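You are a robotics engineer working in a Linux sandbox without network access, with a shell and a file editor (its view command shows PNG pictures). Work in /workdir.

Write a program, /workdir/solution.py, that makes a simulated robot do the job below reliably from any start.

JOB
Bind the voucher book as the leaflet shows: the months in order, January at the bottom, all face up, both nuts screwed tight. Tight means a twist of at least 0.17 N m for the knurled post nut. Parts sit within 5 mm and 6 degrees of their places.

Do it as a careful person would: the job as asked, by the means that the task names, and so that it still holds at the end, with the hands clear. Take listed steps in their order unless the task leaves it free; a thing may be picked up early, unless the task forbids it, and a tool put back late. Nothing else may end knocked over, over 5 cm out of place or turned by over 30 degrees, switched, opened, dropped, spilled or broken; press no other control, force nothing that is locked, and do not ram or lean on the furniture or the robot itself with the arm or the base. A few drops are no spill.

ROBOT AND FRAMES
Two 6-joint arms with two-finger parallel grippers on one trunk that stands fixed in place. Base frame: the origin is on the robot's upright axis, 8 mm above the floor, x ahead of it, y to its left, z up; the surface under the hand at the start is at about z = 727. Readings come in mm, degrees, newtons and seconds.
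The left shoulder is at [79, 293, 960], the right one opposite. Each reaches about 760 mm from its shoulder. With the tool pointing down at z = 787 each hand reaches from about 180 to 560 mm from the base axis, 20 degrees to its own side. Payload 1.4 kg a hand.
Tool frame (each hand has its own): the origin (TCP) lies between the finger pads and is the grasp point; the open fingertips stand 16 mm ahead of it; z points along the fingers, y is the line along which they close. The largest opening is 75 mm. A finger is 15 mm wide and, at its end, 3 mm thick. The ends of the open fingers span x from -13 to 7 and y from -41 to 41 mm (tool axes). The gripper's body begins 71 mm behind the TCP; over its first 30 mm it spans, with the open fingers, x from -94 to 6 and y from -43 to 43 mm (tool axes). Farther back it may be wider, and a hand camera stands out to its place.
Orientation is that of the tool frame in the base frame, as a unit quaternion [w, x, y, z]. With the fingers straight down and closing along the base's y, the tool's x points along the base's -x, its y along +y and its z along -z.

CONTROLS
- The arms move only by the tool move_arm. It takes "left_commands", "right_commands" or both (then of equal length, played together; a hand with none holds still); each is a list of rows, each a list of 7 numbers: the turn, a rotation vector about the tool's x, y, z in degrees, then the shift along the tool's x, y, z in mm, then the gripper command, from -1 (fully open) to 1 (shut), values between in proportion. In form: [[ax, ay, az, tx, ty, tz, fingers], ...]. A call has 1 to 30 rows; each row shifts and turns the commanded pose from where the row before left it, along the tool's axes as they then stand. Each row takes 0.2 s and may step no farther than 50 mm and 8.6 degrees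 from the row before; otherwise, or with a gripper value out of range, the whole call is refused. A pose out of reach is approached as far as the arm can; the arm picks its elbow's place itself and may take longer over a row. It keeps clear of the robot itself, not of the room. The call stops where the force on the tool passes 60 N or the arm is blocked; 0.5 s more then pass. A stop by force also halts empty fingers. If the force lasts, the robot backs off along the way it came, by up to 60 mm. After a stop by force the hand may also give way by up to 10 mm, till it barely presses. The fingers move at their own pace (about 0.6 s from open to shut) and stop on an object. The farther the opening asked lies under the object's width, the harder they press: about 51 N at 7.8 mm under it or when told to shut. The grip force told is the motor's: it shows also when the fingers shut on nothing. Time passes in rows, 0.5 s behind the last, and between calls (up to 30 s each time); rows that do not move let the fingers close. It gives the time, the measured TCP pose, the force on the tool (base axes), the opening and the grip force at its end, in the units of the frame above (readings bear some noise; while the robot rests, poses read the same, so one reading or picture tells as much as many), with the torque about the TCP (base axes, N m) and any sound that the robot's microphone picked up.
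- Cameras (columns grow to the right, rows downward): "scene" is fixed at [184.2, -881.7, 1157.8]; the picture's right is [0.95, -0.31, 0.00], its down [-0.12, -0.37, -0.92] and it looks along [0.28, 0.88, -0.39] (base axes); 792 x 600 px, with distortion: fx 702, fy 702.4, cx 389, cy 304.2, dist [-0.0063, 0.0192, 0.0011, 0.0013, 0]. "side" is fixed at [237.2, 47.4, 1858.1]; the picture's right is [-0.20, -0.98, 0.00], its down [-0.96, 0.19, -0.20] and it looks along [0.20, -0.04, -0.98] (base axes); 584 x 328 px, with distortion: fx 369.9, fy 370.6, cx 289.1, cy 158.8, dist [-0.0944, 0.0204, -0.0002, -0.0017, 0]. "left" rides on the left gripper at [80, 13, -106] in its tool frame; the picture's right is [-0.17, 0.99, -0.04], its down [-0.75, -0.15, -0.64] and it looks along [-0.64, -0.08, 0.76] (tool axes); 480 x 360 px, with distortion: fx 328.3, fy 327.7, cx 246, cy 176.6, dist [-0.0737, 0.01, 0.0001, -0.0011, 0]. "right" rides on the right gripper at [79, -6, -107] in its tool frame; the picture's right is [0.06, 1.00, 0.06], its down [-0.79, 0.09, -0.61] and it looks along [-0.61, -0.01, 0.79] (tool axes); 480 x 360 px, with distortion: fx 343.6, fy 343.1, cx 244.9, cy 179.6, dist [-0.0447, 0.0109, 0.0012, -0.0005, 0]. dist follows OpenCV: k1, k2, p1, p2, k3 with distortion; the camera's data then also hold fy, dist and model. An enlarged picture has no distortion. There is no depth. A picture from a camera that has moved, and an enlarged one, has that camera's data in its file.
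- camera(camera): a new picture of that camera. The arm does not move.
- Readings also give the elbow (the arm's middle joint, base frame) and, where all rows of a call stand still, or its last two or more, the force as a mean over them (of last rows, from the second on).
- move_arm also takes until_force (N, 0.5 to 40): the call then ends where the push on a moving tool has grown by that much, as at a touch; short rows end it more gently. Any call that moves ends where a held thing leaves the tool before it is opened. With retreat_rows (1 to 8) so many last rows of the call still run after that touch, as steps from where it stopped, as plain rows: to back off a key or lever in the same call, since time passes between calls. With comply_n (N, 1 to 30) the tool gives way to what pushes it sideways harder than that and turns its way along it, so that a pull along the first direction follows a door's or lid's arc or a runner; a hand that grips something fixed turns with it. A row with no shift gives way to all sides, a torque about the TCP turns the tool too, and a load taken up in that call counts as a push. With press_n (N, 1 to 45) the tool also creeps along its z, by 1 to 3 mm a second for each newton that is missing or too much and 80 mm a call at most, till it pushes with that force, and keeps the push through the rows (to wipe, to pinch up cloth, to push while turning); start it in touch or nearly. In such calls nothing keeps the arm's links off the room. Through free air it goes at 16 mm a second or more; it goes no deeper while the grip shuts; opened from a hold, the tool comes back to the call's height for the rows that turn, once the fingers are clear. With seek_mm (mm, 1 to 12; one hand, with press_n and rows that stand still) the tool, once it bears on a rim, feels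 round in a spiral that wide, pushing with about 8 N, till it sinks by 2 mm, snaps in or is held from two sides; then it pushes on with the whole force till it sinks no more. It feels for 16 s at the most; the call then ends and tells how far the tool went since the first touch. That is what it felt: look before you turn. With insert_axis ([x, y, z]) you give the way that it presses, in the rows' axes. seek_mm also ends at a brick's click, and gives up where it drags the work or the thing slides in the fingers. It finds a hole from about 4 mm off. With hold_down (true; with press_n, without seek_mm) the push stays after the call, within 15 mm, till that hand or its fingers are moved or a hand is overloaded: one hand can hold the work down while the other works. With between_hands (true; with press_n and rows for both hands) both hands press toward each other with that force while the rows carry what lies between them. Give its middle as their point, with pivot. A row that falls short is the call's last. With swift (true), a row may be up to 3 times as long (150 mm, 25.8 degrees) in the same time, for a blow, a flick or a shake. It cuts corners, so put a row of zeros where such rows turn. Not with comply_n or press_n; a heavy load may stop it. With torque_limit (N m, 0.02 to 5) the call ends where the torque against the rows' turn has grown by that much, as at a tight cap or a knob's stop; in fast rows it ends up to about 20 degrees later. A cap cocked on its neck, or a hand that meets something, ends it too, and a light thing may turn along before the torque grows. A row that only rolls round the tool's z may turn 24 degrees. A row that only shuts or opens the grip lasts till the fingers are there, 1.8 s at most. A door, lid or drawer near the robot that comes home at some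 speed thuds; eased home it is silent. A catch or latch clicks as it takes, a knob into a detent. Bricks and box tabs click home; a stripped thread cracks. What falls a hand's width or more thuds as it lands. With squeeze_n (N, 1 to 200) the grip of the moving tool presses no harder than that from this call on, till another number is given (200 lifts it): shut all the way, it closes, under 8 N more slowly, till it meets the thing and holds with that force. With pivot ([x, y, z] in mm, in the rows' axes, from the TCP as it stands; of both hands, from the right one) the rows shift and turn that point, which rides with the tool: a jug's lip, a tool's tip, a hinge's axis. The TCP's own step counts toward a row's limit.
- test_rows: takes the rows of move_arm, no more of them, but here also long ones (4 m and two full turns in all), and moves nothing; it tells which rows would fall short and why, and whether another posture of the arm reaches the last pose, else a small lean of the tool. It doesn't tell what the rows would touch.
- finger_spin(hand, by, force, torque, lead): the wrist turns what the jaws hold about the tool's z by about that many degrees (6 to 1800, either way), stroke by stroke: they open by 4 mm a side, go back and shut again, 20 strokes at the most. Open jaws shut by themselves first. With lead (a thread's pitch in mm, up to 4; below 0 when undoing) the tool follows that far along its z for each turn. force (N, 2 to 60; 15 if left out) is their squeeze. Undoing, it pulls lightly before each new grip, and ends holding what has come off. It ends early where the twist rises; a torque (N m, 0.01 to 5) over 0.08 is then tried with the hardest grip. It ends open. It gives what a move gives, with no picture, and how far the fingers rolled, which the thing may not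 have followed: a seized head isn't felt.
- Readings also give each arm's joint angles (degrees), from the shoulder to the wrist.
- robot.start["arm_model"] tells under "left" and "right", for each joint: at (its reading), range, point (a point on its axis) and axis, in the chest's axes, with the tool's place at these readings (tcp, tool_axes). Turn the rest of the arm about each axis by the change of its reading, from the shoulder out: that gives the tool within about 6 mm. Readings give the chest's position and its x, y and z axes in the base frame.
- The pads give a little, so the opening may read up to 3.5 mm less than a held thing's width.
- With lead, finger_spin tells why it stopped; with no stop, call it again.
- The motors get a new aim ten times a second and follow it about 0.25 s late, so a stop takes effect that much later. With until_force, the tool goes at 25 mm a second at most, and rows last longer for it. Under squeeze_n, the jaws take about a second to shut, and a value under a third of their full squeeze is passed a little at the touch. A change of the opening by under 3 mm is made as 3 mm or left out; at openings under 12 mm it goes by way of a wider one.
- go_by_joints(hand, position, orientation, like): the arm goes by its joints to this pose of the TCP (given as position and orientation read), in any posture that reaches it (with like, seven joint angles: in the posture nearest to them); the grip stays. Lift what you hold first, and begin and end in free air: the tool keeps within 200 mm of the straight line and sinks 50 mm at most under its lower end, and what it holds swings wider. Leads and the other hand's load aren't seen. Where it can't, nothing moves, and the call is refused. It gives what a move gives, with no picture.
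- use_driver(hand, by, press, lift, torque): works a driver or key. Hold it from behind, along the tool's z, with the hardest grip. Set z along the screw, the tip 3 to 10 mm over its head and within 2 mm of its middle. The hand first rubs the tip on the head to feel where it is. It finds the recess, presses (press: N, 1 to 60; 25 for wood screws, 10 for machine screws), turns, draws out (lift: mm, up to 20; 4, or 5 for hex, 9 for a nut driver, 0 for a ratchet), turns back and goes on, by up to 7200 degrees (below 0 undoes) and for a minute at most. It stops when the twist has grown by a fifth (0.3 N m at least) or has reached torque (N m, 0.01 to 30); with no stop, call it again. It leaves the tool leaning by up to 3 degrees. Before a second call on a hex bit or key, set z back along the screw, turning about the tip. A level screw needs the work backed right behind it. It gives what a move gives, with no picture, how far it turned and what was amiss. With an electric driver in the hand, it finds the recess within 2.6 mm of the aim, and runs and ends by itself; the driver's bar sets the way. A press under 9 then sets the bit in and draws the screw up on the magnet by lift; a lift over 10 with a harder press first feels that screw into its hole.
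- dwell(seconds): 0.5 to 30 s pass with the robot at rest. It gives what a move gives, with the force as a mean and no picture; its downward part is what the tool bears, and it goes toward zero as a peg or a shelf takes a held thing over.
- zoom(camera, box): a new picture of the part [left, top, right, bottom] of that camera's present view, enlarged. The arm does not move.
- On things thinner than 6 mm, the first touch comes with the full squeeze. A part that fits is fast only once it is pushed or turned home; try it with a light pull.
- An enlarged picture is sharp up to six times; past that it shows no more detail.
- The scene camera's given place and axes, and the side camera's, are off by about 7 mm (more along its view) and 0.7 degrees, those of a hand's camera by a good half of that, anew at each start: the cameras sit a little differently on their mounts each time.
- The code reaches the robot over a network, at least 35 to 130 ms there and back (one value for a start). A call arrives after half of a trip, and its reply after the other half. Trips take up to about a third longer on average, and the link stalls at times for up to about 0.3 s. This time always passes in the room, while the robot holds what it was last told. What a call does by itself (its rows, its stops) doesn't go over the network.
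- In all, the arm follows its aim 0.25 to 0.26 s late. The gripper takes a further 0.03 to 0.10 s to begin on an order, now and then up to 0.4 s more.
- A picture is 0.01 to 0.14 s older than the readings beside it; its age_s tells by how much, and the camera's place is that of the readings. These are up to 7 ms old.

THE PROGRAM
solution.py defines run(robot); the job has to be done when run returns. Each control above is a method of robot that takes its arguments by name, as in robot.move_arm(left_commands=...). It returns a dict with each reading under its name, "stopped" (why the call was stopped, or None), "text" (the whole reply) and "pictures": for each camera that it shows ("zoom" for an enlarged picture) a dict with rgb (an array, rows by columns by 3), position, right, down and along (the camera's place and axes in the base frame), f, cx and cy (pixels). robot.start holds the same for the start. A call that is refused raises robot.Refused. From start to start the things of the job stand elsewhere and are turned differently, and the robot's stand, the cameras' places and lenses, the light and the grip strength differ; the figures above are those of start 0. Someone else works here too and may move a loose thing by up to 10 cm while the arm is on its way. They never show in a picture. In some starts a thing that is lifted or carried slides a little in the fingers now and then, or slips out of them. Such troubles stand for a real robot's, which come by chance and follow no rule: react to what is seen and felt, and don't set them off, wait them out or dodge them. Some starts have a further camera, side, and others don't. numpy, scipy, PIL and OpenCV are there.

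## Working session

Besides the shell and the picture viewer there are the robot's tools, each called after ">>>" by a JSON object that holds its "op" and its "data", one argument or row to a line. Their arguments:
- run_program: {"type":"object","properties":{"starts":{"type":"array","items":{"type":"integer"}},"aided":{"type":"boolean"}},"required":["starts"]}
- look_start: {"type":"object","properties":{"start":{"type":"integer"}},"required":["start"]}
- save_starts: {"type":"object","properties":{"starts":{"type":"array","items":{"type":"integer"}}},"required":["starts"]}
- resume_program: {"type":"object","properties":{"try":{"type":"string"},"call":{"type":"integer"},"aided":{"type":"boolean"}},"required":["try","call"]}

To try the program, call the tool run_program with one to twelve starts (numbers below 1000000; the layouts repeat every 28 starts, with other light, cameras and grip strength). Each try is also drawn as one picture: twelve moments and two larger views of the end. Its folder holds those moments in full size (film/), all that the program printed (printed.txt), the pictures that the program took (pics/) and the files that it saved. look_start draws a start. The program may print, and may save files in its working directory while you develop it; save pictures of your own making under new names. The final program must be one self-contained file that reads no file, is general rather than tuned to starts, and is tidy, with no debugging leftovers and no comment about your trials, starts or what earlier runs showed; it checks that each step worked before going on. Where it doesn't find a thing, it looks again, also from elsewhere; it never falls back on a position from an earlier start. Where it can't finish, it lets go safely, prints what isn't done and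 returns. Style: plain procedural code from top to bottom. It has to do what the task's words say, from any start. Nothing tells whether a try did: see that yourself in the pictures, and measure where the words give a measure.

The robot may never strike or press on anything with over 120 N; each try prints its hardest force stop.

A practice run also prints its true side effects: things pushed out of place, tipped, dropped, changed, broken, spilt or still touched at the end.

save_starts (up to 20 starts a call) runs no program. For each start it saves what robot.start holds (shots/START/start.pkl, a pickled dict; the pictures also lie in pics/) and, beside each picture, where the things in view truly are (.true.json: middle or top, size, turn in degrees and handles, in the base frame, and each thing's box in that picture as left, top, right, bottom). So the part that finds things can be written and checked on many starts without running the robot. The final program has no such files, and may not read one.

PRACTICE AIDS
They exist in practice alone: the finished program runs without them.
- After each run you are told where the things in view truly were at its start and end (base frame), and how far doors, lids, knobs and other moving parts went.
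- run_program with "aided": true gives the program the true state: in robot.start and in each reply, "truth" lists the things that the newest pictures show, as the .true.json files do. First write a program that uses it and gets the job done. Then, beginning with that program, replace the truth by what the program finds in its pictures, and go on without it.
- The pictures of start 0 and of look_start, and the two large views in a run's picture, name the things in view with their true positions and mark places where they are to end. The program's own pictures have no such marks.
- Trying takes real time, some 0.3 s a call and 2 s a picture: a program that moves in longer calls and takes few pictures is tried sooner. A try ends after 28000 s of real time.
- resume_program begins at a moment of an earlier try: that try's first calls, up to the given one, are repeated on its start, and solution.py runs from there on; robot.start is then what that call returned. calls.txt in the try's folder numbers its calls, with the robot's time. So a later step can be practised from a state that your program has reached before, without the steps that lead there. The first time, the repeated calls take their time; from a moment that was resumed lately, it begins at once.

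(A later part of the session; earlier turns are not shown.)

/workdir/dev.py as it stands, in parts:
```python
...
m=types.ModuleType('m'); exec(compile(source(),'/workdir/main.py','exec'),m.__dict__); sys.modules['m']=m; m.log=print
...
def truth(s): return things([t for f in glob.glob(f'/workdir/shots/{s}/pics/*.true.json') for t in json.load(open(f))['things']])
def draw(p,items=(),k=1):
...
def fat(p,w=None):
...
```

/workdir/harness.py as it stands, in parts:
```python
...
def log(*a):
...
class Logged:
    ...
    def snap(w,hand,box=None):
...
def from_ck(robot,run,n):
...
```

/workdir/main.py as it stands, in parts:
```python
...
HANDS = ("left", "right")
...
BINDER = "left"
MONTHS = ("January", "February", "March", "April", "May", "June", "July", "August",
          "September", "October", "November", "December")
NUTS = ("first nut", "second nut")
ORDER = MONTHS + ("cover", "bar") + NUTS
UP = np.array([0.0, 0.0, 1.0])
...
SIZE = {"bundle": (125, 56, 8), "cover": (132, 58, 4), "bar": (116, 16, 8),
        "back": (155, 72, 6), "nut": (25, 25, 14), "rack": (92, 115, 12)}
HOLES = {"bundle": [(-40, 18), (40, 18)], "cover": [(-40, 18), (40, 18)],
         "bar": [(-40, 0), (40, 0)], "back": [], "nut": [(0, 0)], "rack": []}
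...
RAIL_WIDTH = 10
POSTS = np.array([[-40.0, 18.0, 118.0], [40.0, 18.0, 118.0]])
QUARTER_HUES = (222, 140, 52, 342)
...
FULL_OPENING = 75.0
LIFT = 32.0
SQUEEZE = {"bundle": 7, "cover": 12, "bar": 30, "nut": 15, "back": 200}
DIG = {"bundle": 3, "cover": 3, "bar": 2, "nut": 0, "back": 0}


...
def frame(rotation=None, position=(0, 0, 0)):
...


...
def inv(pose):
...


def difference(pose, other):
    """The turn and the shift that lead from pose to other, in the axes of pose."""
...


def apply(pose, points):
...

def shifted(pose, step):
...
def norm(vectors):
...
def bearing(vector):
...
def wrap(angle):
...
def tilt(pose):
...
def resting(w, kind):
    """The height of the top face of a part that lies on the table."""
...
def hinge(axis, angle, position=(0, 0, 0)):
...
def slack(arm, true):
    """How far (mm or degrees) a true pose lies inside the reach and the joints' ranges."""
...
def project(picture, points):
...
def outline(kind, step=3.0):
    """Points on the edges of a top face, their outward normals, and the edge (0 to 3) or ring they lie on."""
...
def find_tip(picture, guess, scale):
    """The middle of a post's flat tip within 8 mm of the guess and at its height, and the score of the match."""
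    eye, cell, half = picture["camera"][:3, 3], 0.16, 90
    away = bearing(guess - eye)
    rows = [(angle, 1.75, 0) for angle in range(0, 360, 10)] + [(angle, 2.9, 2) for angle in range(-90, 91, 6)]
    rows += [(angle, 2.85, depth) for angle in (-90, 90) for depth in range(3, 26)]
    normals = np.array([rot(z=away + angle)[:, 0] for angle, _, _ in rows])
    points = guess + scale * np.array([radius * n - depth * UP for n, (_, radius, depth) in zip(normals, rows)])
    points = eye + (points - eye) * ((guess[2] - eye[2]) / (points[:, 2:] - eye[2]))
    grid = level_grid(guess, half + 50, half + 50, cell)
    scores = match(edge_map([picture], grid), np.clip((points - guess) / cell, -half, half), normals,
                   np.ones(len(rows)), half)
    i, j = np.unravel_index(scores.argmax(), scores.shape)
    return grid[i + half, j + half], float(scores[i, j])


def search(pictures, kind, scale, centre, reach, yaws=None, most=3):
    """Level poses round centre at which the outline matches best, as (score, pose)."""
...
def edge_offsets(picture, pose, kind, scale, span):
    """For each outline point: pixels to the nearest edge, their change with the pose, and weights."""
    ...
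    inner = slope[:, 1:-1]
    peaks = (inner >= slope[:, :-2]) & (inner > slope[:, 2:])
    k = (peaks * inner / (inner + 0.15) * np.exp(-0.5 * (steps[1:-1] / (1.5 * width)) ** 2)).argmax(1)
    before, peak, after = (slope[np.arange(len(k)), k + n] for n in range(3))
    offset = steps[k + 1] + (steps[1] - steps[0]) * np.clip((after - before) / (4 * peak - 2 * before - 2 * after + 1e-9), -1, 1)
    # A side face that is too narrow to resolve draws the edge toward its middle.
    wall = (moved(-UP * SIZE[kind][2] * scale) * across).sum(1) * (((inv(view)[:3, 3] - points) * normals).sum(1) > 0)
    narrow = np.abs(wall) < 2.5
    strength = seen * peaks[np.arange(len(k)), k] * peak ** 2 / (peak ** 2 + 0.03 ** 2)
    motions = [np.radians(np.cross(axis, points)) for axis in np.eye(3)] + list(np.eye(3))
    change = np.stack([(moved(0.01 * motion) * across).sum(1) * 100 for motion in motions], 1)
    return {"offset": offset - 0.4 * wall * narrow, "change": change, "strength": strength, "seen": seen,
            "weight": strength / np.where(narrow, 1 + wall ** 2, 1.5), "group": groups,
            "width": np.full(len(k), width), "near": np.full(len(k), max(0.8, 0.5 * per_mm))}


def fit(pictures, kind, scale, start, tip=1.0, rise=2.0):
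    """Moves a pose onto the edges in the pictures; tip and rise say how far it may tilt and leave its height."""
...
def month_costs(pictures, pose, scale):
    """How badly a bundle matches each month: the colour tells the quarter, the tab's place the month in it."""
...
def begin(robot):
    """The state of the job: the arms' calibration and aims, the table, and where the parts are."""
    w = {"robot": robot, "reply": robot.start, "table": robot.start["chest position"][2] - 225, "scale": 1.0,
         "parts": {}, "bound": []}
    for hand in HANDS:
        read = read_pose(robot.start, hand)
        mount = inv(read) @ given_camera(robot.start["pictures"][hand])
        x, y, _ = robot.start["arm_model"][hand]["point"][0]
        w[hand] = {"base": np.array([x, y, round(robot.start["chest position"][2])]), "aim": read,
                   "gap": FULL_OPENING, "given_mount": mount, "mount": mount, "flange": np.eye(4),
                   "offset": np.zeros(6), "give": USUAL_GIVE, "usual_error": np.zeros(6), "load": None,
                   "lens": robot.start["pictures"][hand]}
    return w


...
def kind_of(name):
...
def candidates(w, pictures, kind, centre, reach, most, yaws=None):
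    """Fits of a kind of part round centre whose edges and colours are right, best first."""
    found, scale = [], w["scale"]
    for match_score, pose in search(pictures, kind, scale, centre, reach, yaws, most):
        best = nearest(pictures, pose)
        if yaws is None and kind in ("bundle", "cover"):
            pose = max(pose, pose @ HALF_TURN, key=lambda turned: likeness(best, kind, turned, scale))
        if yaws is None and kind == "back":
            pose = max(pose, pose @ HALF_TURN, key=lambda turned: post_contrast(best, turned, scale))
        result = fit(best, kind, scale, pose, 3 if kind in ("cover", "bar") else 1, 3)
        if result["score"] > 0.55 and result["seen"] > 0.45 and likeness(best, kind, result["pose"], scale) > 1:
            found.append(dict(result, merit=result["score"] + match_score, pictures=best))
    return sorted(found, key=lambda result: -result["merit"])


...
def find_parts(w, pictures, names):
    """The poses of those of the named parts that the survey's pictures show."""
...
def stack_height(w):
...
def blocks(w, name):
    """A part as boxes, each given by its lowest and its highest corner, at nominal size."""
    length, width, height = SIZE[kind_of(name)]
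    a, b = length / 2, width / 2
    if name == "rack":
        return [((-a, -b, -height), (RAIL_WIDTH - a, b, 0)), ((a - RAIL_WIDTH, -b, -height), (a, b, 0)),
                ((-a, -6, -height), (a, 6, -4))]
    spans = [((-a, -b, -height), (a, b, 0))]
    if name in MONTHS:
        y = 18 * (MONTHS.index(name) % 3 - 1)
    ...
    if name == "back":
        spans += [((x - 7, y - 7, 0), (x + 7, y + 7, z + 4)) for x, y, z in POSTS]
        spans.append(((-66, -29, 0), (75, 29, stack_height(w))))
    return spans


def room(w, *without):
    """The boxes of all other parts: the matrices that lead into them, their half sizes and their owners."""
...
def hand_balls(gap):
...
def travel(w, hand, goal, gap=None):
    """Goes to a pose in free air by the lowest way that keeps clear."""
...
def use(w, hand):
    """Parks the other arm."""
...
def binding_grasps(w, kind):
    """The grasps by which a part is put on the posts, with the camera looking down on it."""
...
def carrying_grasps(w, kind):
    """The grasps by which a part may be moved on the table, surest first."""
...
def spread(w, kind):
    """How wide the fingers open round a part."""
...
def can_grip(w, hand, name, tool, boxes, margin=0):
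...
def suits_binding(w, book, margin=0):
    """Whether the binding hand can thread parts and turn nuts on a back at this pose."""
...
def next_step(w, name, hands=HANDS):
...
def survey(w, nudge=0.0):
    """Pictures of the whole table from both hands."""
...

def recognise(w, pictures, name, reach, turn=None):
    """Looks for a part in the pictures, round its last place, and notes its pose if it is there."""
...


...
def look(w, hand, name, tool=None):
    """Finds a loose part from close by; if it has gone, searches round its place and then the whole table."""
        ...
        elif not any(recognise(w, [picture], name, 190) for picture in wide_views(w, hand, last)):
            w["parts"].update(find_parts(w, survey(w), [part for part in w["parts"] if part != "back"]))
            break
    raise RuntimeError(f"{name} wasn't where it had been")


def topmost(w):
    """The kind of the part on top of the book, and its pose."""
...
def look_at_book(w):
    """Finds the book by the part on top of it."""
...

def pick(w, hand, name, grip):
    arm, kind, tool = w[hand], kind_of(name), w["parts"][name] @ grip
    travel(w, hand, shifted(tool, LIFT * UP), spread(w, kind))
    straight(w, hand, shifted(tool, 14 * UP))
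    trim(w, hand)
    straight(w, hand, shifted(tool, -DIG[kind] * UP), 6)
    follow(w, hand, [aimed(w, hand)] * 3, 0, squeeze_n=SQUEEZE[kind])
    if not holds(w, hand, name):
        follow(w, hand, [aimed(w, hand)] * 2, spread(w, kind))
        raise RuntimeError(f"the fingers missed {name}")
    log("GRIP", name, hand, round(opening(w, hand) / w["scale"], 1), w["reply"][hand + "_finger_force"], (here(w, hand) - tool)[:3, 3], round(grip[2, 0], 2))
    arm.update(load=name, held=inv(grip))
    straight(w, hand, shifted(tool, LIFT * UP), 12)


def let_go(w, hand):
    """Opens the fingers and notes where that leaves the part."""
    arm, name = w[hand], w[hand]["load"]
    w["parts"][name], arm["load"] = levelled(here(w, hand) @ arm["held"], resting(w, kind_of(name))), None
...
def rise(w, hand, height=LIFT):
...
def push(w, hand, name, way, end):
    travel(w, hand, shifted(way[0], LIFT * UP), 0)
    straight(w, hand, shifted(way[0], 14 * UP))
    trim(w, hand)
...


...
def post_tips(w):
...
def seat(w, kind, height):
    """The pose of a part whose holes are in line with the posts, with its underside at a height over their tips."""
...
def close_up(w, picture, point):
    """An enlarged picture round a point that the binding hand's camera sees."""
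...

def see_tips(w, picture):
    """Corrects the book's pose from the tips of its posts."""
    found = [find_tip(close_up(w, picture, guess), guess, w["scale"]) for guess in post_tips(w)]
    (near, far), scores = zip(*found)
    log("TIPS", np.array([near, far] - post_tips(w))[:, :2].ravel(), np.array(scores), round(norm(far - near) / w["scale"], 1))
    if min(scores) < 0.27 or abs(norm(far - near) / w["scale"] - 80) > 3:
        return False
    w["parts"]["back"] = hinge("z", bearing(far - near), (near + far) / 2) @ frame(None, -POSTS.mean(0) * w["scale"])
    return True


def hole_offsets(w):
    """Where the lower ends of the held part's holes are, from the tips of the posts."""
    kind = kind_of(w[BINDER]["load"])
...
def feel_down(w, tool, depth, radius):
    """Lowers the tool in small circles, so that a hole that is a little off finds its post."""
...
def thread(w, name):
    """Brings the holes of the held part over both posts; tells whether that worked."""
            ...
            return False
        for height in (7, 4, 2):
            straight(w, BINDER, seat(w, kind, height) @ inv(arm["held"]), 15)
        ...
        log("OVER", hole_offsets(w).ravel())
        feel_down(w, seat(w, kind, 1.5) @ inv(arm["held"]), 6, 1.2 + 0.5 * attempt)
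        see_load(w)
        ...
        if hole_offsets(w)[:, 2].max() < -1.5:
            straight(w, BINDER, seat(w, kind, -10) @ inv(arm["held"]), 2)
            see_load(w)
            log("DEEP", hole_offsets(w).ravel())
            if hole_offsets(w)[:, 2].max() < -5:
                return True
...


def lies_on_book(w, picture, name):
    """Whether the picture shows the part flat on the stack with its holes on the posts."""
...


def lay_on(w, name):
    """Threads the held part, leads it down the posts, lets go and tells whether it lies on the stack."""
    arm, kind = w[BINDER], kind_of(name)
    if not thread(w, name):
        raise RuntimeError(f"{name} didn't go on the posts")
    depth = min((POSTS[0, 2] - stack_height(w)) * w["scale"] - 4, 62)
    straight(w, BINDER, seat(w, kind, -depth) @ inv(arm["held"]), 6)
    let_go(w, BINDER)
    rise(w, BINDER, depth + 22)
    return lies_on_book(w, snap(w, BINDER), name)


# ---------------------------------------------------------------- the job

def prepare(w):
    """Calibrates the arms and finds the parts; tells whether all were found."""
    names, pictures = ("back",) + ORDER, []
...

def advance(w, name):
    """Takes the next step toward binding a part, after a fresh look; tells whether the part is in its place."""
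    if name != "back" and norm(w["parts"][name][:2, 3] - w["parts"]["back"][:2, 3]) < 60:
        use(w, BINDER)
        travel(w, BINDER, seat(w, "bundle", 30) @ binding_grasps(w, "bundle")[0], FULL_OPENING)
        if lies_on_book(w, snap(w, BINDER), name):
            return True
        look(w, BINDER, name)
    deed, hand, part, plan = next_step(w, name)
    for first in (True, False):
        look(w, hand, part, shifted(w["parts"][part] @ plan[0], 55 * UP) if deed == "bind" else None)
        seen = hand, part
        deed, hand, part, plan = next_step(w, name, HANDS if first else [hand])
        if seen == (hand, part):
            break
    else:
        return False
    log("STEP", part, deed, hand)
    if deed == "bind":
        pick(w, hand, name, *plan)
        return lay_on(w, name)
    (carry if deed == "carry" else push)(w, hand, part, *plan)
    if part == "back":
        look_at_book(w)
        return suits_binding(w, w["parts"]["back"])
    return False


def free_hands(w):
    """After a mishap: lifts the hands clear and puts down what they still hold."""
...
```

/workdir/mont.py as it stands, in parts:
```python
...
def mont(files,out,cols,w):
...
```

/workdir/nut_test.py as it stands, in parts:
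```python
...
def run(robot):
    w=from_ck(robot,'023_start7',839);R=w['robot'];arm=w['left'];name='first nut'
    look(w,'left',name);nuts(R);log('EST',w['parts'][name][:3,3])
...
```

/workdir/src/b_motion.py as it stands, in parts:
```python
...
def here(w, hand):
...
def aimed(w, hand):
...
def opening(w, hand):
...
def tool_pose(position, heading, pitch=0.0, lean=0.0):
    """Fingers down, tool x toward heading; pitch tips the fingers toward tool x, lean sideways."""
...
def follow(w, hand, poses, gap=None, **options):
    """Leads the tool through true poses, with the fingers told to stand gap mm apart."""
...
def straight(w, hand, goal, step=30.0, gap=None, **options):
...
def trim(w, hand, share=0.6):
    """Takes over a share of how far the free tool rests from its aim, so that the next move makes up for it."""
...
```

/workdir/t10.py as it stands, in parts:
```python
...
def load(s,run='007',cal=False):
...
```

```bash
cd /workdir && ./L 023_start4 | grep -A26 "GRIP April" | cut -c1-150; n=$(./L 023_start4 | grep -A1 "GRIP April" | tail -1 | sed 's/ #\([0-9]*\).*/\1/'); ./P 023_start4 $n-$((n+26)) 4 380
```

```text
GRIP April left 55.9 9.6 [-1.46 -1.09 -0.36] 0.42
 #245 t=450.1 l n=3 p=[514.9, 315.8, 789.9] F=[1.3, 0.1, -2.6]  gap=52.0 grip=9.4 
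 #246 t=454.6 l n=18 p=[272.8, 222.0, 904.8] F=[2.0, 0.8, 0.2]  gap=52.0 grip=10.1 
HELD 0.97 [-0.36 1.01 0.38 0.86 0.1 -0.17]
 #248 t=455.9 l n=2 p=[271.0, 223.4, 887.5] F=[-0.3, 0.1, 1.0]  gap=52.0 grip=9.4 
HELD 0.96 [-0.22 -0.23 -0.06 -0.11 0.01 -0.01]
TIPS [-0.32 -0.32 0. 0.8 ] [0.69 0.72] 78.7
 #252 t=457.6 l n=3 p=[307.7, 202.5, 880.9] F=[-2.2, -0.7, 0.1]  gap=52.0 grip=9.6 
 #253 t=458.4 l n=1 p=[307.2, 201.7, 879.6] F=[0.5, -0.4, 0.4]  gap=52.0 grip=9.5 
 #254 t=459.2 l n=1 p=[307.9, 202.2, 879.0] F=[-1.5, 0.3, -0.5]  gap=52.0 grip=9.6 
OVER [-0.31 -0.22 2.21 -0.49 -0.17 2.39]
 #255 t=463.4 l n=18 p=[307.7, 201.8, 874.0] F=[-1.5, 0.0, 0.0]  gap=52.0 grip=9.6 
HELD 0.97 [ 0.56 0.15 -0.01 -0.03 -0. -0.09]
DOWN [-0.34 -0.56 -2.43 -0.44 -0.53 -2.61]
 #257 t=464.8 l n=3 p=[308.2, 201.1, 868.9] F=[1.4, 0.9, 0.2]  gap=51.8 grip=9.0 
HELD 0.97 [-0.22 0.73 0.06 0.1 -0.01 0.51]
DEEP [-0.01 -1.27 -6.81 -0.02 -1.26 -7.76]
 #259 t=467.3 l n=9 p=[311.0, 201.2, 814.8] F=[-1.1, 0.2, 0.8]  gap=40.8 grip=3.2 
MISHAP April slipped
 #260 t=468.8 l n=3 p=[309.3, 201.3, 815.0] F=[0.58, 0.71, -0.28]  gap=67.5 grip=0.1 
 #261 t=470.6 l n=6 p=[308.2, 201.8, 917.3] F=[-0.2, 0.4, -1.7]  gap=67.5 grip=0.0 
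 #262 t=471.4 r n=1 p=[284.0, -408.4, 972.9] F=[-1.21, 0.53, -1.2]  gap=67.0 grip=0.1 
CK 262 April 762
 #263 t=472.7 l n=1 p=[308.0, 200.4, 908.3] F=[0.1, -0.5, 0.5]  gap=75.0 grip=0.0 
 #265 t=474.5 l n=3 p=[317.6, 215.4, 866.0] F=[-0.5, 0.4, 1.5]  gap=75.0 grip=0.0 
 #267 t=477.1 l n=3 p=[319.0, 216.9, 917.6] F=[0.2, -1.1, -1.7]  gap=75.0 grip=0.1 
 #269 t=480.3 l n=5 p=[270.6, 291.5, 921.8] F=[1.1, 0.4, -0.6]  gap=75.0 grip=0.0 
```

View /workdir/v/a.jpg

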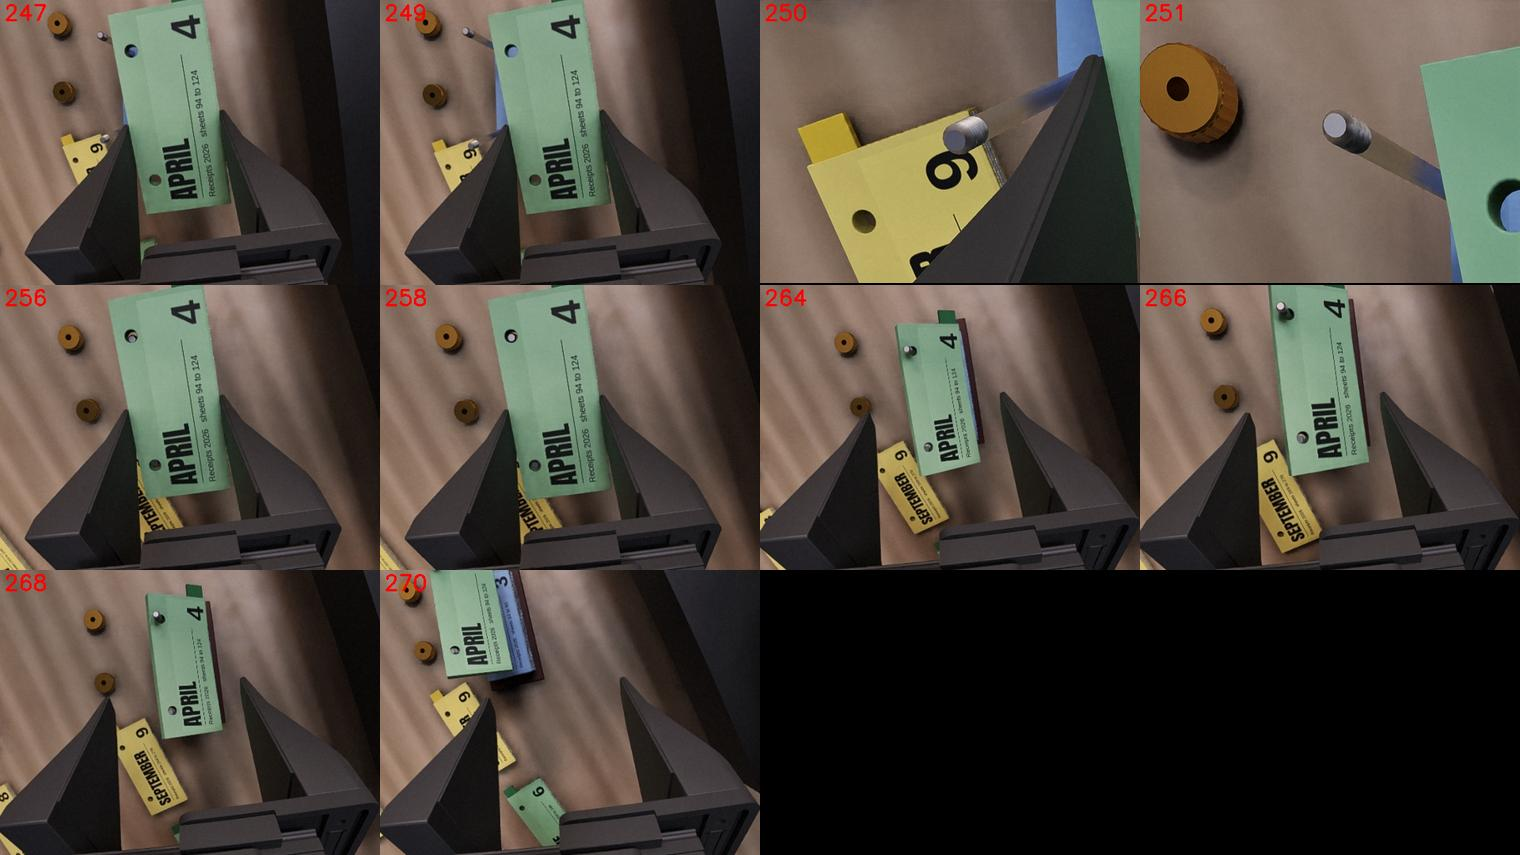

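```bash
cd /workdir && for s in 3 4 7 16; do ./S 023_start$s | grep -E "^(OVER|DOWN|DEEP|TIPS|LIES)" | sed 's/[][]//g' | awk '/^TIPS/{printf "\n T %s",$NF} /^OVER/{printf " | O %.1f %.1f %.1f",($2+$5)/2,($3+$6)/2,($4+$7)/2} /^DOWN|^DEEP/{printf " | %s %.1f %.1f z %.1f %.1f",$1,($2+$5)/2,($3+$6)/2,$4,$7} /^LIES/{printf " | %s %s %s",$2,$3,$NF}'; done; echo; python - <<'E'
from dev import *
for s in range(20):
    T=truth(s);o=[]
    for n in m.MONTHS+('cover','bar'):
        if n in T:
            R,b=min((m.norm(T[n][:2,3]-(60,y)),y) for y in(300,-300))
            if R>675:o.append(f"{n[:3]} {R:.0f}/{abs(m.wrap(2*(m.bearing(T[n][:3,0])-m.bearing(T[n][:2,3]-(60,b)))))/2:.0f}")
    print(s,o)
E
```

```text
 T 80.7 | O -0.5 0.3 1.6 | DOWN 0.8 -0.6 z -3.3 -3.7 | DEEP 0.7 -0.5 z -8.6 -8.9 | January 0.92 3.56
 T 79.9 | O -1.0 0.0 2.2 | DOWN -0.4 -0.4 z -3.9 -4.6 | DEEP 0.3 -1.0 z -10.1 -10.2 | February 0.91 1.95
 T 79.3 | O -1.2 -0.7 3.5 | DOWN -0.8 -0.2 z -1.9 -2.8 | DEEP 0.3 -0.7 z -11.0 -4.2
 T 79.4 | O -0.4 0.6 2.6 | DOWN 0.2 0.7 z -4.7 -5.0 | DEEP 1.0 0.7 z -9.7 -10.1 | March 0.95 0.7
 T 79.0 | O -0.6 -0.2 1.3 | DOWN -0.0 1.2 z -2.4 -3.2 | DEEP 0.8 0.9 z -9.2 -11.6 | April 0.94 1.13
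 T 78.5 | O -0.0 -0.2 0.9 | DOWN -1.1 -0.8 z -2.7 -2.6 | DEEP -0.7 -1.4 z -7.9 -7.4 | May 0.93 -0.66
 T 78.6 | O -1.0 0.3 1.6 | DOWN -1.5 -1.4 z -3.1 -3.6 | DEEP -0.9 -1.8 z -8.5 -8.6 | June 0.92 -0.06
 T 78.9 | O 0.8 -0.2 3.1 | DOWN -1.5 -0.6 z -5.5 -5.0 | DEEP -1.1 -0.9 z -8.8 -11.7 | July 0.88 -0.3
 T 78.9 | O -0.3 -0.6 3.2 | DOWN -1.1 -0.9 z -3.7 -3.4 | DEEP -0.3 -1.4 z -7.6 -4.7
 T 79.2 | O -0.1 -0.3 2.7 | DOWN -0.4 -0.1 z -4.9 -6.0 | DEEP 0.8 -0.4 z -10.7 -11.3 | August 0.92 -0.39
 T 79.3 | O 0.4 0.6 2.2 | DOWN -0.0 -0.3 z -4.1 -4.1 | DEEP 0.1 -0.3 z -9.9 -10.1 | January 0.91 0.77
 T 79.0 | O -0.3 -0.6 1.8 | DOWN 0.4 0.2 z -3.2 -3.4 | DEEP 0.0 0.3 z -9.7 -9.7 | February 0.9 0.53
 T 78.9 | O 0.9 1.5 2.8 | DOWN 0.2 -0.4 z -3.8 -4.1 | DEEP -0.0 0.2 z -8.9 -8.9 | March 0.92 0.41
 T 78.7 | O -0.4 -0.2 2.3 | DOWN -0.4 -0.5 z -2.4 -2.6 | DEEP -0.0 -1.3 z -6.8 -7.8
 T 80.1 | O 0.1 0.4 2.4 | DOWN -0.1 -0.7 z -5.2 -5.5 | DEEP -0.5 -0.5 z -9.3 -10.2 | January 0.91 3.63
 T 79.2 | O -0.7 0.3 2.3 | DOWN -0.0 -0.1 z -4.2 -5.0 | DEEP 0.1 -0.3 z -9.9 -11.3 | February 0.9 1.76
 T 78.7 | O 0.1 -0.1 2.5 | DOWN -1.0 -0.3 z -4.6 -5.4 | DEEP -0.8 -1.2 z -9.7 -10.7 | March 0.9 0.89
 T 78.4 | O -0.7 0.3 2.8 | DOWN -1.5 -0.8 z -3.5 -4.7 | DEEP -0.4 -1.0 z -9.2 -9.0 | April 0.9 -0.05
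 T 78.4 | O -0.3 -0.5 2.2 | DOWN 0.3 -0.8 z -3.9 -3.6 | DEEP 0.9 -1.2 z -9.4 -10.0 | May 0.86 0.19
 T 78.5 | O -0.9 0.1 2.0 | DOWN -0.6 -1.1 z -4.4 -5.0 | DEEP 1.6 -0.2 z -10.7 -11.4 | June 0.86 -0.83
 T 78.5 | O 0.2 0.1 2.6 | DOWN -0.7 -0.4 z -4.3 -4.9 | DEEP 0.4 0.4 z -10.5 -10.9 | July 0.88 -0.15
 T 78.8 | O -0.9 0.1 2.0 | DOWN 0.2 -0.3 z -3.9 -3.8 | DEEP 1.0 -0.3 z -8.5 -8.6 | August 0.71 0.04
 T 78.8 | O -1.5 -0.6 2.6 | DOWN -1.0 -0.8 z -3.0 -3.4 | DEEP -0.2 -0.0 z -8.6 -3.4
 T 78.7 | O -0.5 0.7 1.6 | DOWN -1.0 -0.1 z -3.9 -4.3 | DEEP 0.2 -0.2 z -11.0 -10.6 | September 0.7 1.41 | September 0.73 -0.2
 T 78.8 | O -0.7 -0.1 2.8 | DOWN 0.3 -1.0 z -2.7 -2.4 | DEEP 0.4 -1.8 z -8.5 -8.1 | October 0.82 -0.24
 T 78.8 | O -0.1 0.5 3.0 | DOWN -0.9 -0.3 z -3.6 -3.5 | DEEP 0.2 -0.2 z -10.2 -9.8 | November 0.76 0.88
 T 78.7 | O 0.3 -0.6 3.1 | DOWN -0.1 0.1 z -4.6 -5.0 | DEEP 0.6 0.1 z -9.8 -10.4 | December 0.86 -0.13
 T 78.6 | O -0.1 -0.5 3.1 | DOWN -0.1 -0.1 z -3.4 -3.8 | DEEP 0.9 0.3 z -10.9 -11.3 | cover 0.89 0.03
 T 79.4 | O -0.3 -0.4 3.3 | DOWN 0.5 1.1 z -2.2 -3.3 | DEEP 0.2 0.2 z -8.5 -8.2 | bar 0.82 1.81
 T 81.3 | O 0.5 -0.2 2.4 | DOWN -1.8 -0.1 z -4.7 -4.3 | DEEP -0.8 0.5 z -8.4 -8.5 | January 0.91 4.85 | January 0.92 4.13
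0 ['Feb 727/62', 'bar 709/62']
1 []
2 ['bar 691/74']
3 ['May 691/74']
4 []
5 ['May 692/76']
6 ['Feb 741/56', 'bar 695/48']
7 ['bar 685/62']
8 ['Feb 680/72']
9 ['May 690/72']
10 []
11 []
12 ['bar 677/55']
13 ['bar 696/74']
14 []
15 ['May 717/82']
16 ['Feb 737/90']
17 ['Feb 680/77']
18 ['bar 679/55']
19 ['Feb 722/89']
```

```bash
cd /workdir && cat > t23.py <<'E'
from dev import *
from m import *
def P(run,n,w): return fat(pickle.load(open(f'runs/{run}/p/{n}.pkl','rb')),w)
ims=[]
for run,ck,n in (('023_start4',262,249),('023_start7',733,720),('023_start7',779,766)):
    w=pickle.load(open(f'runs/{run}/ck{ck}.pkl','rb'));s=w['scale'];p=P(run,n,w);kind='cover' if n==766 else 'bundle'
    r={'pose':p['tool']@inv(binding_grasps(w,kind)[0])}
    for _ in range(3): r=fit([p],kind,s,r['pose'],4,4)
    e=edge_offsets(p,r['pose'],kind,s,1.0);pts,nr,g=outline(kind)
    mm=e['offset']/((e['change'][:,3:]*nr).sum(1))
    print(run,s,[round(float(np.median(mm[(g==k)&(e['strength']>.5)])),2) for k in range(4)])
    for k in (4,5):
        i=(g==k)&(e['strength']>.5);print(' hole',np.linalg.lstsq(np.c_[nr[i,:2],np.ones(i.sum())],mm[i],rcond=None)[0])
    tips=[]
    for k,gs in enumerate(post_tips(w)):
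        z=P(run,n+1+k,w);t,sc=find_tip(z,gs,s);tips.append(t)
        ring=[(rad*np.cos(a),rad*np.sin(a),-d) for a in np.arange(0,6.28,.3) for rad,d in((1.75,0),(2.9,2))]
        im=draw(z,[(ring,s,frame(None,t),(255,0,0))],3);u,v=(project(z,t)*3).astype(int);ims.append(im[v-150:v+150,u-150:u+150])
    print(norm(tips[0]-tips[1])/s,apply(inv(w['parts']['back']),p['camera'][:3,3]))
mont(ims,'v/a.jpg',6,250)
E
python t23.py 2>&1 | grep -v -i warn
```

```text
  return _methods._mean(a, axis=axis, dtype=dtype,
  ret = ret.dtype.type(ret / rcount)
023_start4 0.9259027935514448 [-0.02, 0.01, 0.02, 0.06]
 hole [ 0.02 -0.02 -0.08]
 hole [ 0.06  0.02 -0.09]
78.74207329707863 [ -1.55 -52.16 269.57]
023_start7 0.978052466347278 [nan, 0.02, 0.12, 0.01]
 hole [ 0.04 -0.1  -0.01]
 hole [-0.08 -0.13  0.08]
78.68124722347731 [ 17.85 -59.85 278.88]
023_start7 0.978052466347278 [nan, -0.01, -0.03, 0.01]
 hole [-0.1   0.17  0.11]
 hole [0.01 0.16 0.01]
78.54036787244792 [ 13.86 -58.91 278.63]
```

View /workdir/v/a.jpg

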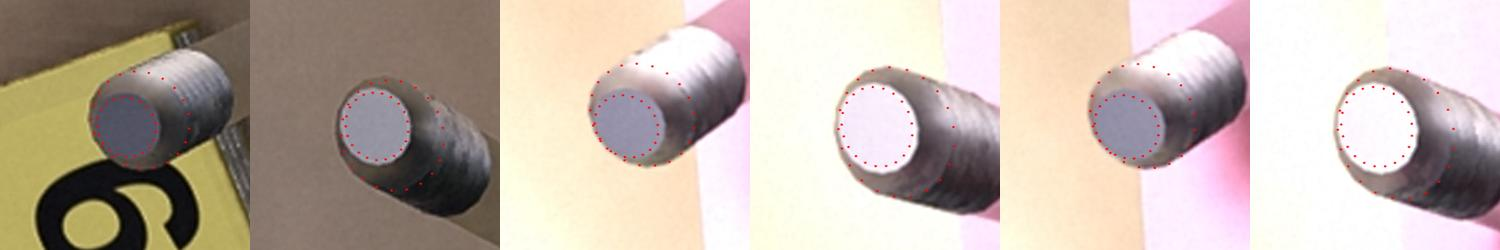

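```bash
cd /workdir && for s in 3 4 7 16; do ./S 023_start$s | grep -E "^(SEEN|BOOK)" | sed 's/[][]//g' | awk -v s=$s '{x=$(NF-2);y=$(NF-1); if (x*x+y*y>400) print s,$0}'; done
cp -r src src_old && python - <<'E'
import re
def sub(f,a,b):
    s=open(f).read(); assert s.count(a)==1,(f,a,s.count(a)); open(f,'w').write(s.replace(a,b))
def func(f,name,new):
    s=open(f).read(); i=s.index(f'def {name}('); mm=re.search(r'\n\n\n(?=\S)',s[i:]); j=i+mm.start() if mm else len(s.rstrip('\n'))
    open(f,'w').write(s[:i]+new.strip('\n')+s[j:] if new else s[:i]+s[j+3:])
open('ed.py','w').write('''import re
def sub(f,a,b):
    f=F(f);s=open(f).read(); assert s.count(a)==1,(f,a,s.count(a)); open(f,'w').write(s.replace(a,b))
def F(f):
    import glob
    return glob.glob(f'/workdir/src/{f}_*.py')[0] if len(f)==1 else f
def func(f,name,new):
    f=F(f);s=open(f).read(); i=s.index(f'\\ndef {name}(')+1; mm=re.search(r'\\n\\n\\n(?=\\S)',s[i:]); j=i+mm.start() if mm else len(s.rstrip('\\n'))
    open(f,'w').write(s[:i]+new.strip('\\n')+s[j:] if new else s[:i]+s[j+3:])
''')
from ed import *
sub('a','"back": (155, 72, 6)','"back": (155, 72, 7)')
sub('a','[[-40.0, 18.0, 118.0], [40.0, 18.0, 118.0]]','[[-40.0, 18.0, 115.5], [40.0, 18.0, 115.5]]')
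sub('a','DIG = {','BITE = {"bundle": 3.5, "cover": 4.5, "bar": 9, "nut": 9, "back": 9}\nDIG = {')
sub('c','(angle, 1.75, 0)','(angle, 1.9, 0)')
sub('f','z + 4)) for x, y, z in POSTS','z + 6)) for x, y, z in POSTS')
sub('e','''        if result["score"] > 0.55 and''','''        if 0.3 < result["score"] < 0.75 and kind != "nut":
            tilted = fit(best, kind, scale, fit(best, kind, scale, result["pose"], 8, 10)["pose"], 8, 10)
            result = tilted if tilted["score"] > result["score"] + 0.08 else result
        if result["score"] > 0.55 and''')
# planning: pull by a hole
func('g','blade','''
def blade(w, hand, point, normal, depth, lean, roll):
    """The pose at which the shut fingers, leaning outward, touch an upright face at a point of its foot.

    With a roll, it is their front corner that reaches the point.
    """
    side = 1 if lean > 0 else -1
    pose = tool_pose(point, bearing(point - w[hand]["base"]) - 90 * side, 0, lean)
    if roll:
        return pose @ hinge("z", side * roll) @ frame(None, (-6.5, -2.5 * side, -15.5))
    pose, balls = pose @ frame(None, (0, -3 * side, -16)), hand_balls(0)
    centres = apply(pose, balls[:, :3]) - point
    low = centres[:, 2] - balls[:, 3] < depth
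    return shifted(pose, -normal * (centres[low] @ normal - balls[low, 3]).min())
''')
func('h','recognise','''
def by_the_posts(w, pose, reach=90):
    return norm(pose[:2, 3] - w["parts"]["back"][:2, 3]) < reach


def recognise(w, pictures, name, reach, turn=None):
    """Looks for a part in the pictures, round its last place, and notes its pose if it is there."""
    kind, last = kind_of(name), w["parts"][name]
    yaws = None if turn is None or kind == "nut" else bearing(last[:3, 0]) + np.arange(-turn, turn + 1, 3)
    lifts = [-3, 10] + list(range(round((POSTS[0, 2] + 7) * w["scale"]), stack_height(w), -14)) * by_the_posts(w, last)
    heights = [last[2, 3]] + [resting(w, kind) + lift for lift in lifts if abs(resting(w, kind) + lift - last[2, 3]) > 5]
    others = [(kind_of(other), pose) for other, pose in w["parts"].items() if other != name] + [topmost(w)]
    for z in heights:
        for found in candidates(w, pictures, kind, (*last[:2, 3], z), reach, 5, yaws):
            pose = found["pose"]
            on_book = by_the_posts(w, pose) and pose[2, 3] > topmost(w)[1][2, 3] + 3
            apart = [np.abs(pose - at)[:3, 3] / (18, 18, 4 if on_book else 12) for other, at in others if other == kind]
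            if found["score"] < 0.7 - 0.1 * on_book or any(shares.max() < 1 for shares in apart):
                continue
            if kind == "bundle" and not on_book:
                costs = month_costs(found["pictures"], pose, w["scale"])
                unmoved = norm(pose[:2, 3] - last[:2, 3]) < 25
                if costs[MONTHS.index(name)] > min(costs.min(), 2.5) + unmoved:
                    continue
            log("SEEN", name, round(found["score"], 2), difference(last, pose))
            w["parts"][name] = pose
            return True
    return False
''')
sub('h','''            w["parts"].update(find_parts(w, survey(w), [part for part in w["parts"] if part != "back"]))
''','''            w["surveys"] += 1
            if w["surveys"] <= MOST_SURVEYS:
                w["parts"].update(find_parts(w, survey(w), [part for part in ORDER if part not in w["bound"]]))
''')
sub('d','"parts": {}, "bound": []}','"parts": {}, "bound": [], "surveys": 0}')
sub('a','LIFT = 32.0\n','LIFT = 32.0\nMOST_SURVEYS = 3\nTWIST = 0.45\n')
func('i','holds','''
def width_of(w, name):
    return (5.7 if name == "back" else SIZE[kind_of(name)][1]) * w["scale"]


def holds(w, hand, name):
    return -4.5 < opening(w, hand) - width_of(w, name) < 3 and w["reply"][hand + "_finger_force"] > 1.5


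def bear(w, hand, least, most):
    """Moves the tool up or down till it presses on what is under it with between least and most newtons."""
    for _ in range(5):
        force = w["reply"][hand + "_wrist_force"][2]
        if least <= force <= most:
            return
        straight(w, hand, shifted(aimed(w, hand), np.clip((force - (least + most) / 2) / 3.5, -5, 4) * UP))
''')
func('i','pick','''
def pick(w, hand, name, grip):
    arm, kind, tool = w[hand], kind_of(name), w["parts"][name] @ grip
    travel(w, hand, shifted(tool, LIFT * UP), spread(w, kind))
    straight(w, hand, shifted(tool, 14 * UP))
    trim(w, hand)
    straight(w, hand, shifted(tool, -DIG[kind] * UP), 6)
    bear(w, hand, -3, 6.5)
    follow(w, hand, [aimed(w, hand)] * 3, max(0, width_of(w, name) - BITE[kind]), squeeze_n=SQUEEZE[kind])
    log("GRIP", name, hand, round(opening(w, hand) / w["scale"], 1), w["reply"][hand + "_finger_force"], (here(w, hand) - tool)[:3, 3], round(grip[2, 0], 2))
    if not holds(w, hand, name):
        follow(w, hand, [aimed(w, hand)] * 2, spread(w, kind))
        raise RuntimeError(f"the fingers missed {name}")
    arm.update(load=name, held=inv(grip))
    over_posts = post_tips(w)[0, 2] + 20 - w["parts"][name][2, 3]
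    among_posts = name != "back" and by_the_posts(w, w["parts"][name], 60)
    straight(w, hand, shifted(tool, max(LIFT, over_posts * among_posts) * UP), 12)
''')
sub('i','''    travel(w, hand, shifted(way[0], LIFT * UP), 0)
''','''    follow(w, hand, [aimed(w, hand)], 0, squeeze_n=200)
    travel(w, hand, shifted(way[0], LIFT * UP))
''')
func('i','see_tips','''
def see_tips(w, picture):
    """Corrects the book's pose from the tips of its posts; their spacing tells how far away they are."""
    found = [find_tip(close_up(w, picture, guess), guess, w["scale"]) for guess in post_tips(w)]
    (near, far), scores = zip(*found)
    eye, stretch = picture["camera"][:3, 3], norm(POSTS[1] - POSTS[0]) * w["scale"] / norm(far - near)
    log("TIPS", np.array([near, far] - post_tips(w))[:, :2].ravel(), np.array(scores), round(80 / stretch, 1))
    if min(scores) < 0.27 or abs(stretch - 1) > 0.035:
        return False
    middle = eye + stretch * ((near + far) / 2 - eye)
    w["parts"]["back"] = hinge("z", bearing(far - near), middle) @ frame(None, -POSTS.mean(0) * w["scale"])
    return True
''')
sub('i','''        feel_down(w, seat(w, kind, 1.5) @ inv(arm["held"]), 6, 1.2 + 0.5 * attempt)''','''        feel_down(w, seat(w, kind, 2) @ inv(arm["held"]), 7, 1.2 + 0.5 * attempt)''')
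sub('i','for height in (7, 4, 2):','for height in (8, 5, 3):')
sub('i','''            straight(w, BINDER, seat(w, kind, -10) @ inv(arm["held"]), 2)''','''            feel_down(w, seat(w, kind, -5) @ inv(arm["held"]), 9, 0.8)''')
sub('i','max() < -5:','max() < -9.5:')
func('i','lies_on_book','''
def height_on_posts(w, name):
    """How far over its place on the stack a part is, at each of its holes; None if it isn't on both posts."""
    kind = kind_of(name)
    holes = apply(inv(w["parts"]["back"]) @ w["parts"][name], np.pad(HOLES[kind], ((0, 0), (0, 1))) * w["scale"]) / w["scale"]
    holes = holes[holes[:, 0].argsort()] - SIZE[kind][2] * UP
    if norm((holes - POSTS)[:, :2]).max() > 5 or holes[:, 2].max() > POSTS[0, 2] - 3:
        return None
    return holes[:, 2] - stack_height(w)


def in_place(w, name):
    heights = height_on_posts(w, name)
    log("HEIGHTS", heights)
    return heights is not None and heights.mean() < 4.5 and heights.max() < 7


def press_down(w, name):
    """Pushes a part that hangs on the posts down with the shut fingers, beginning at its higher end."""
    book, scale, heights = w["parts"]["back"], w["scale"], height_on_posts(w, name)
    top = POSTS[heights.argmax()] * (0.6, 1, 1) + 20 * UP
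    bottom = (0, POSTS[0, 1], max(stack_height(w) + SIZE[kind_of(name)][2] - 2, POSTS[0, 2] - 62))
    ways = [[book @ tool_pose(np.multiply(point, scale), heading) @ frame(None, (0, 0, -16)) for point in (top, bottom)]
            for heading in (-90, 90)]
    start, end = max(ways, key=lambda way: slack(w[BINDER], way[0]))
    use(w, BINDER)
    follow(w, BINDER, [aimed(w, BINDER)], 0, squeeze_n=200)
    travel(w, BINDER, start)
    w["parts"][name] = shifted(w["parts"][name], -heights.mean() * scale * UP)
    straight(w, BINDER, end, 5, until_force=15)
    straight(w, BINDER, shifted(end, (start[2, 3] - end[2, 3]) * UP))
''')
func('i','lay_on','''
def lay_on(w, name):
    """Threads the held part, leads it down the posts, lets go and tells whether it lies on the stack."""
    arm, kind = w[BINDER], kind_of(name)
    if not thread(w, name):
        free_hands(w)
        look_at_book(w)
        return False
    room_left = (POSTS[0, 2] - stack_height(w)) * w["scale"]
    depth = min(room_left - 2, 60)
    straight(w, BINDER, seat(w, kind, -depth) @ inv(arm["held"]), 6)
    let_go(w, BINDER)
    w["parts"][name] = seat(w, kind, -room_left)
    rise(w, BINDER, depth + 24)
    return recognise(w, [snap(w, BINDER)], name, 14, 6) and in_place(w, name)
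''')
func('j','advance','''
def advance(w, name):
    """Takes the next step toward binding a part, after a fresh look; tells whether the part is in its place."""
    if name in ORDER[:-2] and by_the_posts(w, w["parts"][name], 60):
        look(w, BINDER, name, seat(w, "bundle", 30) @ binding_grasps(w, "bundle")[0])
        if in_place(w, name):
            return True
        if height_on_posts(w, name) is not None:
            press_down(w, name)
            return False
    deed, hand, part, plan = next_step(w, name)
    for first in (True, False):
        look(w, hand, part, shifted(w["parts"][part] @ plan[0], 55 * UP) if deed == "bind" else None)
        seen = hand, part
        deed, hand, part, plan = next_step(w, name, HANDS if first else [hand])
        if seen == (hand, part):
            break
    else:
        return False
    log("STEP", part, deed, hand)
    if deed == "bind":
        pick(w, hand, name, *plan)
        return (start_nut if name in NUTS else lay_on)(w, name)
    (carry if deed == "carry" else push)(w, hand, part, *plan)
    if part == "back":
        look_at_book(w)
        return suits_binding(w, w["parts"]["back"])
    return False
''')
E
cat > grip_test.py <<'E'
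import sys; sys.path.insert(0,'/workdir')
from harness import *
from m import *
def run(robot):
    w=from_ck(robot,'023_start7',526);R=w['robot'];arm=w['left'];name='November';w['surveys']=9
    for sq,bite in ((7,3.5),(4,3.5),(4,60),(3,60),(5,4),(200,2),(7,60),(9,3),(4,4)):
        m.SQUEEZE['bundle']=sq;m.BITE['bundle']=bite;log('VARIANT',sq,bite)
        try:
            look(w,'left',name);spot=w['parts'][name]
            g=[g for g in carrying_grasps(w,'bundle') if can_grip(w,'left',name,spot@g,room(w,name))][0]
            pick(w,'left',name,g);snap(w,'left');straight(w,'left',spot@g,8);let_go(w,'left');rise(w,'left')
        except RuntimeError as e: log('MISHAP',e);free_hands(w)
E
cp grip_test.py solution.py
cat > t24.py <<'E'
from dev import *
from m import *
def P(run,n,w): return fat(pickle.load(open(f'runs/{run}/p/{n}.pkl','rb')),w)
for n in (264,266,268):
    w=pickle.load(open(f'runs/023_start4/ck262.pkl','rb'));t=time.time()
    print(recognise(w,[P('023_start4',n,w)],'April',40,24),height_on_posts(w,'April'),tilt(w['parts']['April']),apply(inv(w['parts']['back'])@w['parts']['April'],np.array([(-40,18,-8),(40,18,-8)])*w['scale'])/w['scale'],time.time()-t)
E
python t24.py
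```

```text
4 SEEN February 0.97 -0.04 -0.22 -0.18 -60.05 -19.49 -0.93
7 SEEN December 0.92 0.05 0.01 3.3 23.3 33.17 0.37
16 SEEN February 0.93 0.01 0.88 4.56 18.12 -11.57 -2.77Traceback (most recent call last):
  File "/workdir/t24.py", line 6, in <module>
    print(recognise(w,[P('023_start4',n,w)],'April',40,24),height_on_posts(w,'April'),tilt(w['parts']['April']),apply(inv(w['parts']['back'])@w['parts']['April'],np.array([(-40,18,-8),(40,18,-8)])*w['scale'])/w['scale'],time.time()-t)
          ~~~~~~~~~^^^^^^^^^^^^^^^^^^^^^^^^^^^^^^^^^^^^^^^
  File "/workdir/main.py", line 1139, in recognise
    return False
    
TypeError: can't multiply sequence by non-int of type 'numpy.bool'
```

>>> {"op": "resume_program", "data": {
  "try": "023_start7",
  "call": 526
}}

```text
start 7: the program crashed; ended at 935 s after 2 calls; force stops 0; side effects: none; picture: runs/028_start7/film.png
truly, at the start (base frame, mm): voucher book back middle [535.0, 57.0, 791.0], turned -82.0 degrees; january receipt bundle middle [569.0, -100.0, 734.0], turned -85.0 degrees; february receipt bundle middle [709.0, 413.0, 734.0], turned -69.0 degrees; march receipt bundle middle [420.0, -309.0, 734.0], turned -111.0 degrees; april receipt bundle middle [536.0, 267.0, 734.0], turned -83.0 degrees; may receipt bundle middle [682.0, -269.0, 734.0], turned -57.0 degrees; june receipt bundle middle [379.0, 456.0, 734.0], turned -62.0 degrees; july receipt bundle middle [427.0, -116.0, 734.0], turned -73.0 degrees; august receipt bundle middle [623.0, 295.0, 734.0], turned -83.0 degrees; september receipt bundle middle [399.0, 272.0, 734.0], turned -93.0 degrees; october receipt bundle middle [577.0, -302.0, 734.0], turned -81.0 degrees; november receipt bundle middle [536.0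, 465.0, 734.0], turned -91.0 degrees; december receipt bundle middle [681.0, -89.0, 734.0], turned -84.0 degrees; voucher book cover middle [632.0, 103.0, 744.0], turned 90.0 degrees; clamp bar middle [710.0, 83.0, 740.0], turned 100.0 degrees; knurled post nut middle [397.0, 13.0, 737.0], turned -75.0 degrees
truly, at the end (base frame, mm): voucher book back middle [294.0, 113.0, 791.0], turned -122.0 degrees; january receipt bundle middle [295.0, 114.0, 741.0], turned -122.0 degrees; february receipt bundle middle [297.0, 114.0, 749.0], turned -122.0 degrees; march receipt bundle middle [296.0, 111.0, 757.0], turned -121.0 degrees; april receipt bundle middle [294.0, 113.0, 765.0], turned -121.0 degrees; may receipt bundle middle [297.0, 114.0, 772.0], turned -121.0 degrees; june receipt bundle middle [297.0, 112.0, 780.0], turned -121.0 degrees; july receipt bundle middle [294.0, 115.0, 788.0], turned -121.0 degrees; august receipt bundle middle [296.0, 115.0, 796.0], turned -122.0 degrees; september receipt bundle middle [297.0, 112.0, 804.0], turned -122.0 degrees; october receipt bundle middle [295.0, 114.0, 812.0], turned -122.0 degrees; november receipt bundle middle [536.0, 463.0, 734.0], turned -92.0 degrees; december receipt bundle middle [684.0, -89.0, 734.0], turned -84.0 degrees; voucher book cover middle [632.0, 103.0, 744.0], turned 90.0 degrees; clamp bar middle [710.0, 83.0, 740.0], turned 100.0 degrees; knurled post nut middle [397.0, 13.0, 737.0], turned -75.0 degrees
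Traceback (most recent call last):
  File "solution.py", line 9, in run
    look(w,'left',name);spot=w['parts'][name]
    ~~~~^^^^^^^^^^^^^^^
  File "/workdir/main.py", line 1174, in look
    for _ in range(3):
           ^^^^^^^^^^^
  File "/workdir/main.py", line 1139, in recognise
    return False
    
TypeError: can't multiply sequence by non-int of type 'numpy.bool'
```

```bash
cd /workdir; ./L | grep -E -B2 -A1 "GRIP|VARIANT" | grep -E "GRIP|VAR|MISH|squeeze|gap=[345]" | cut -c1-150
```

```text
VARIANT 7 3.5
```

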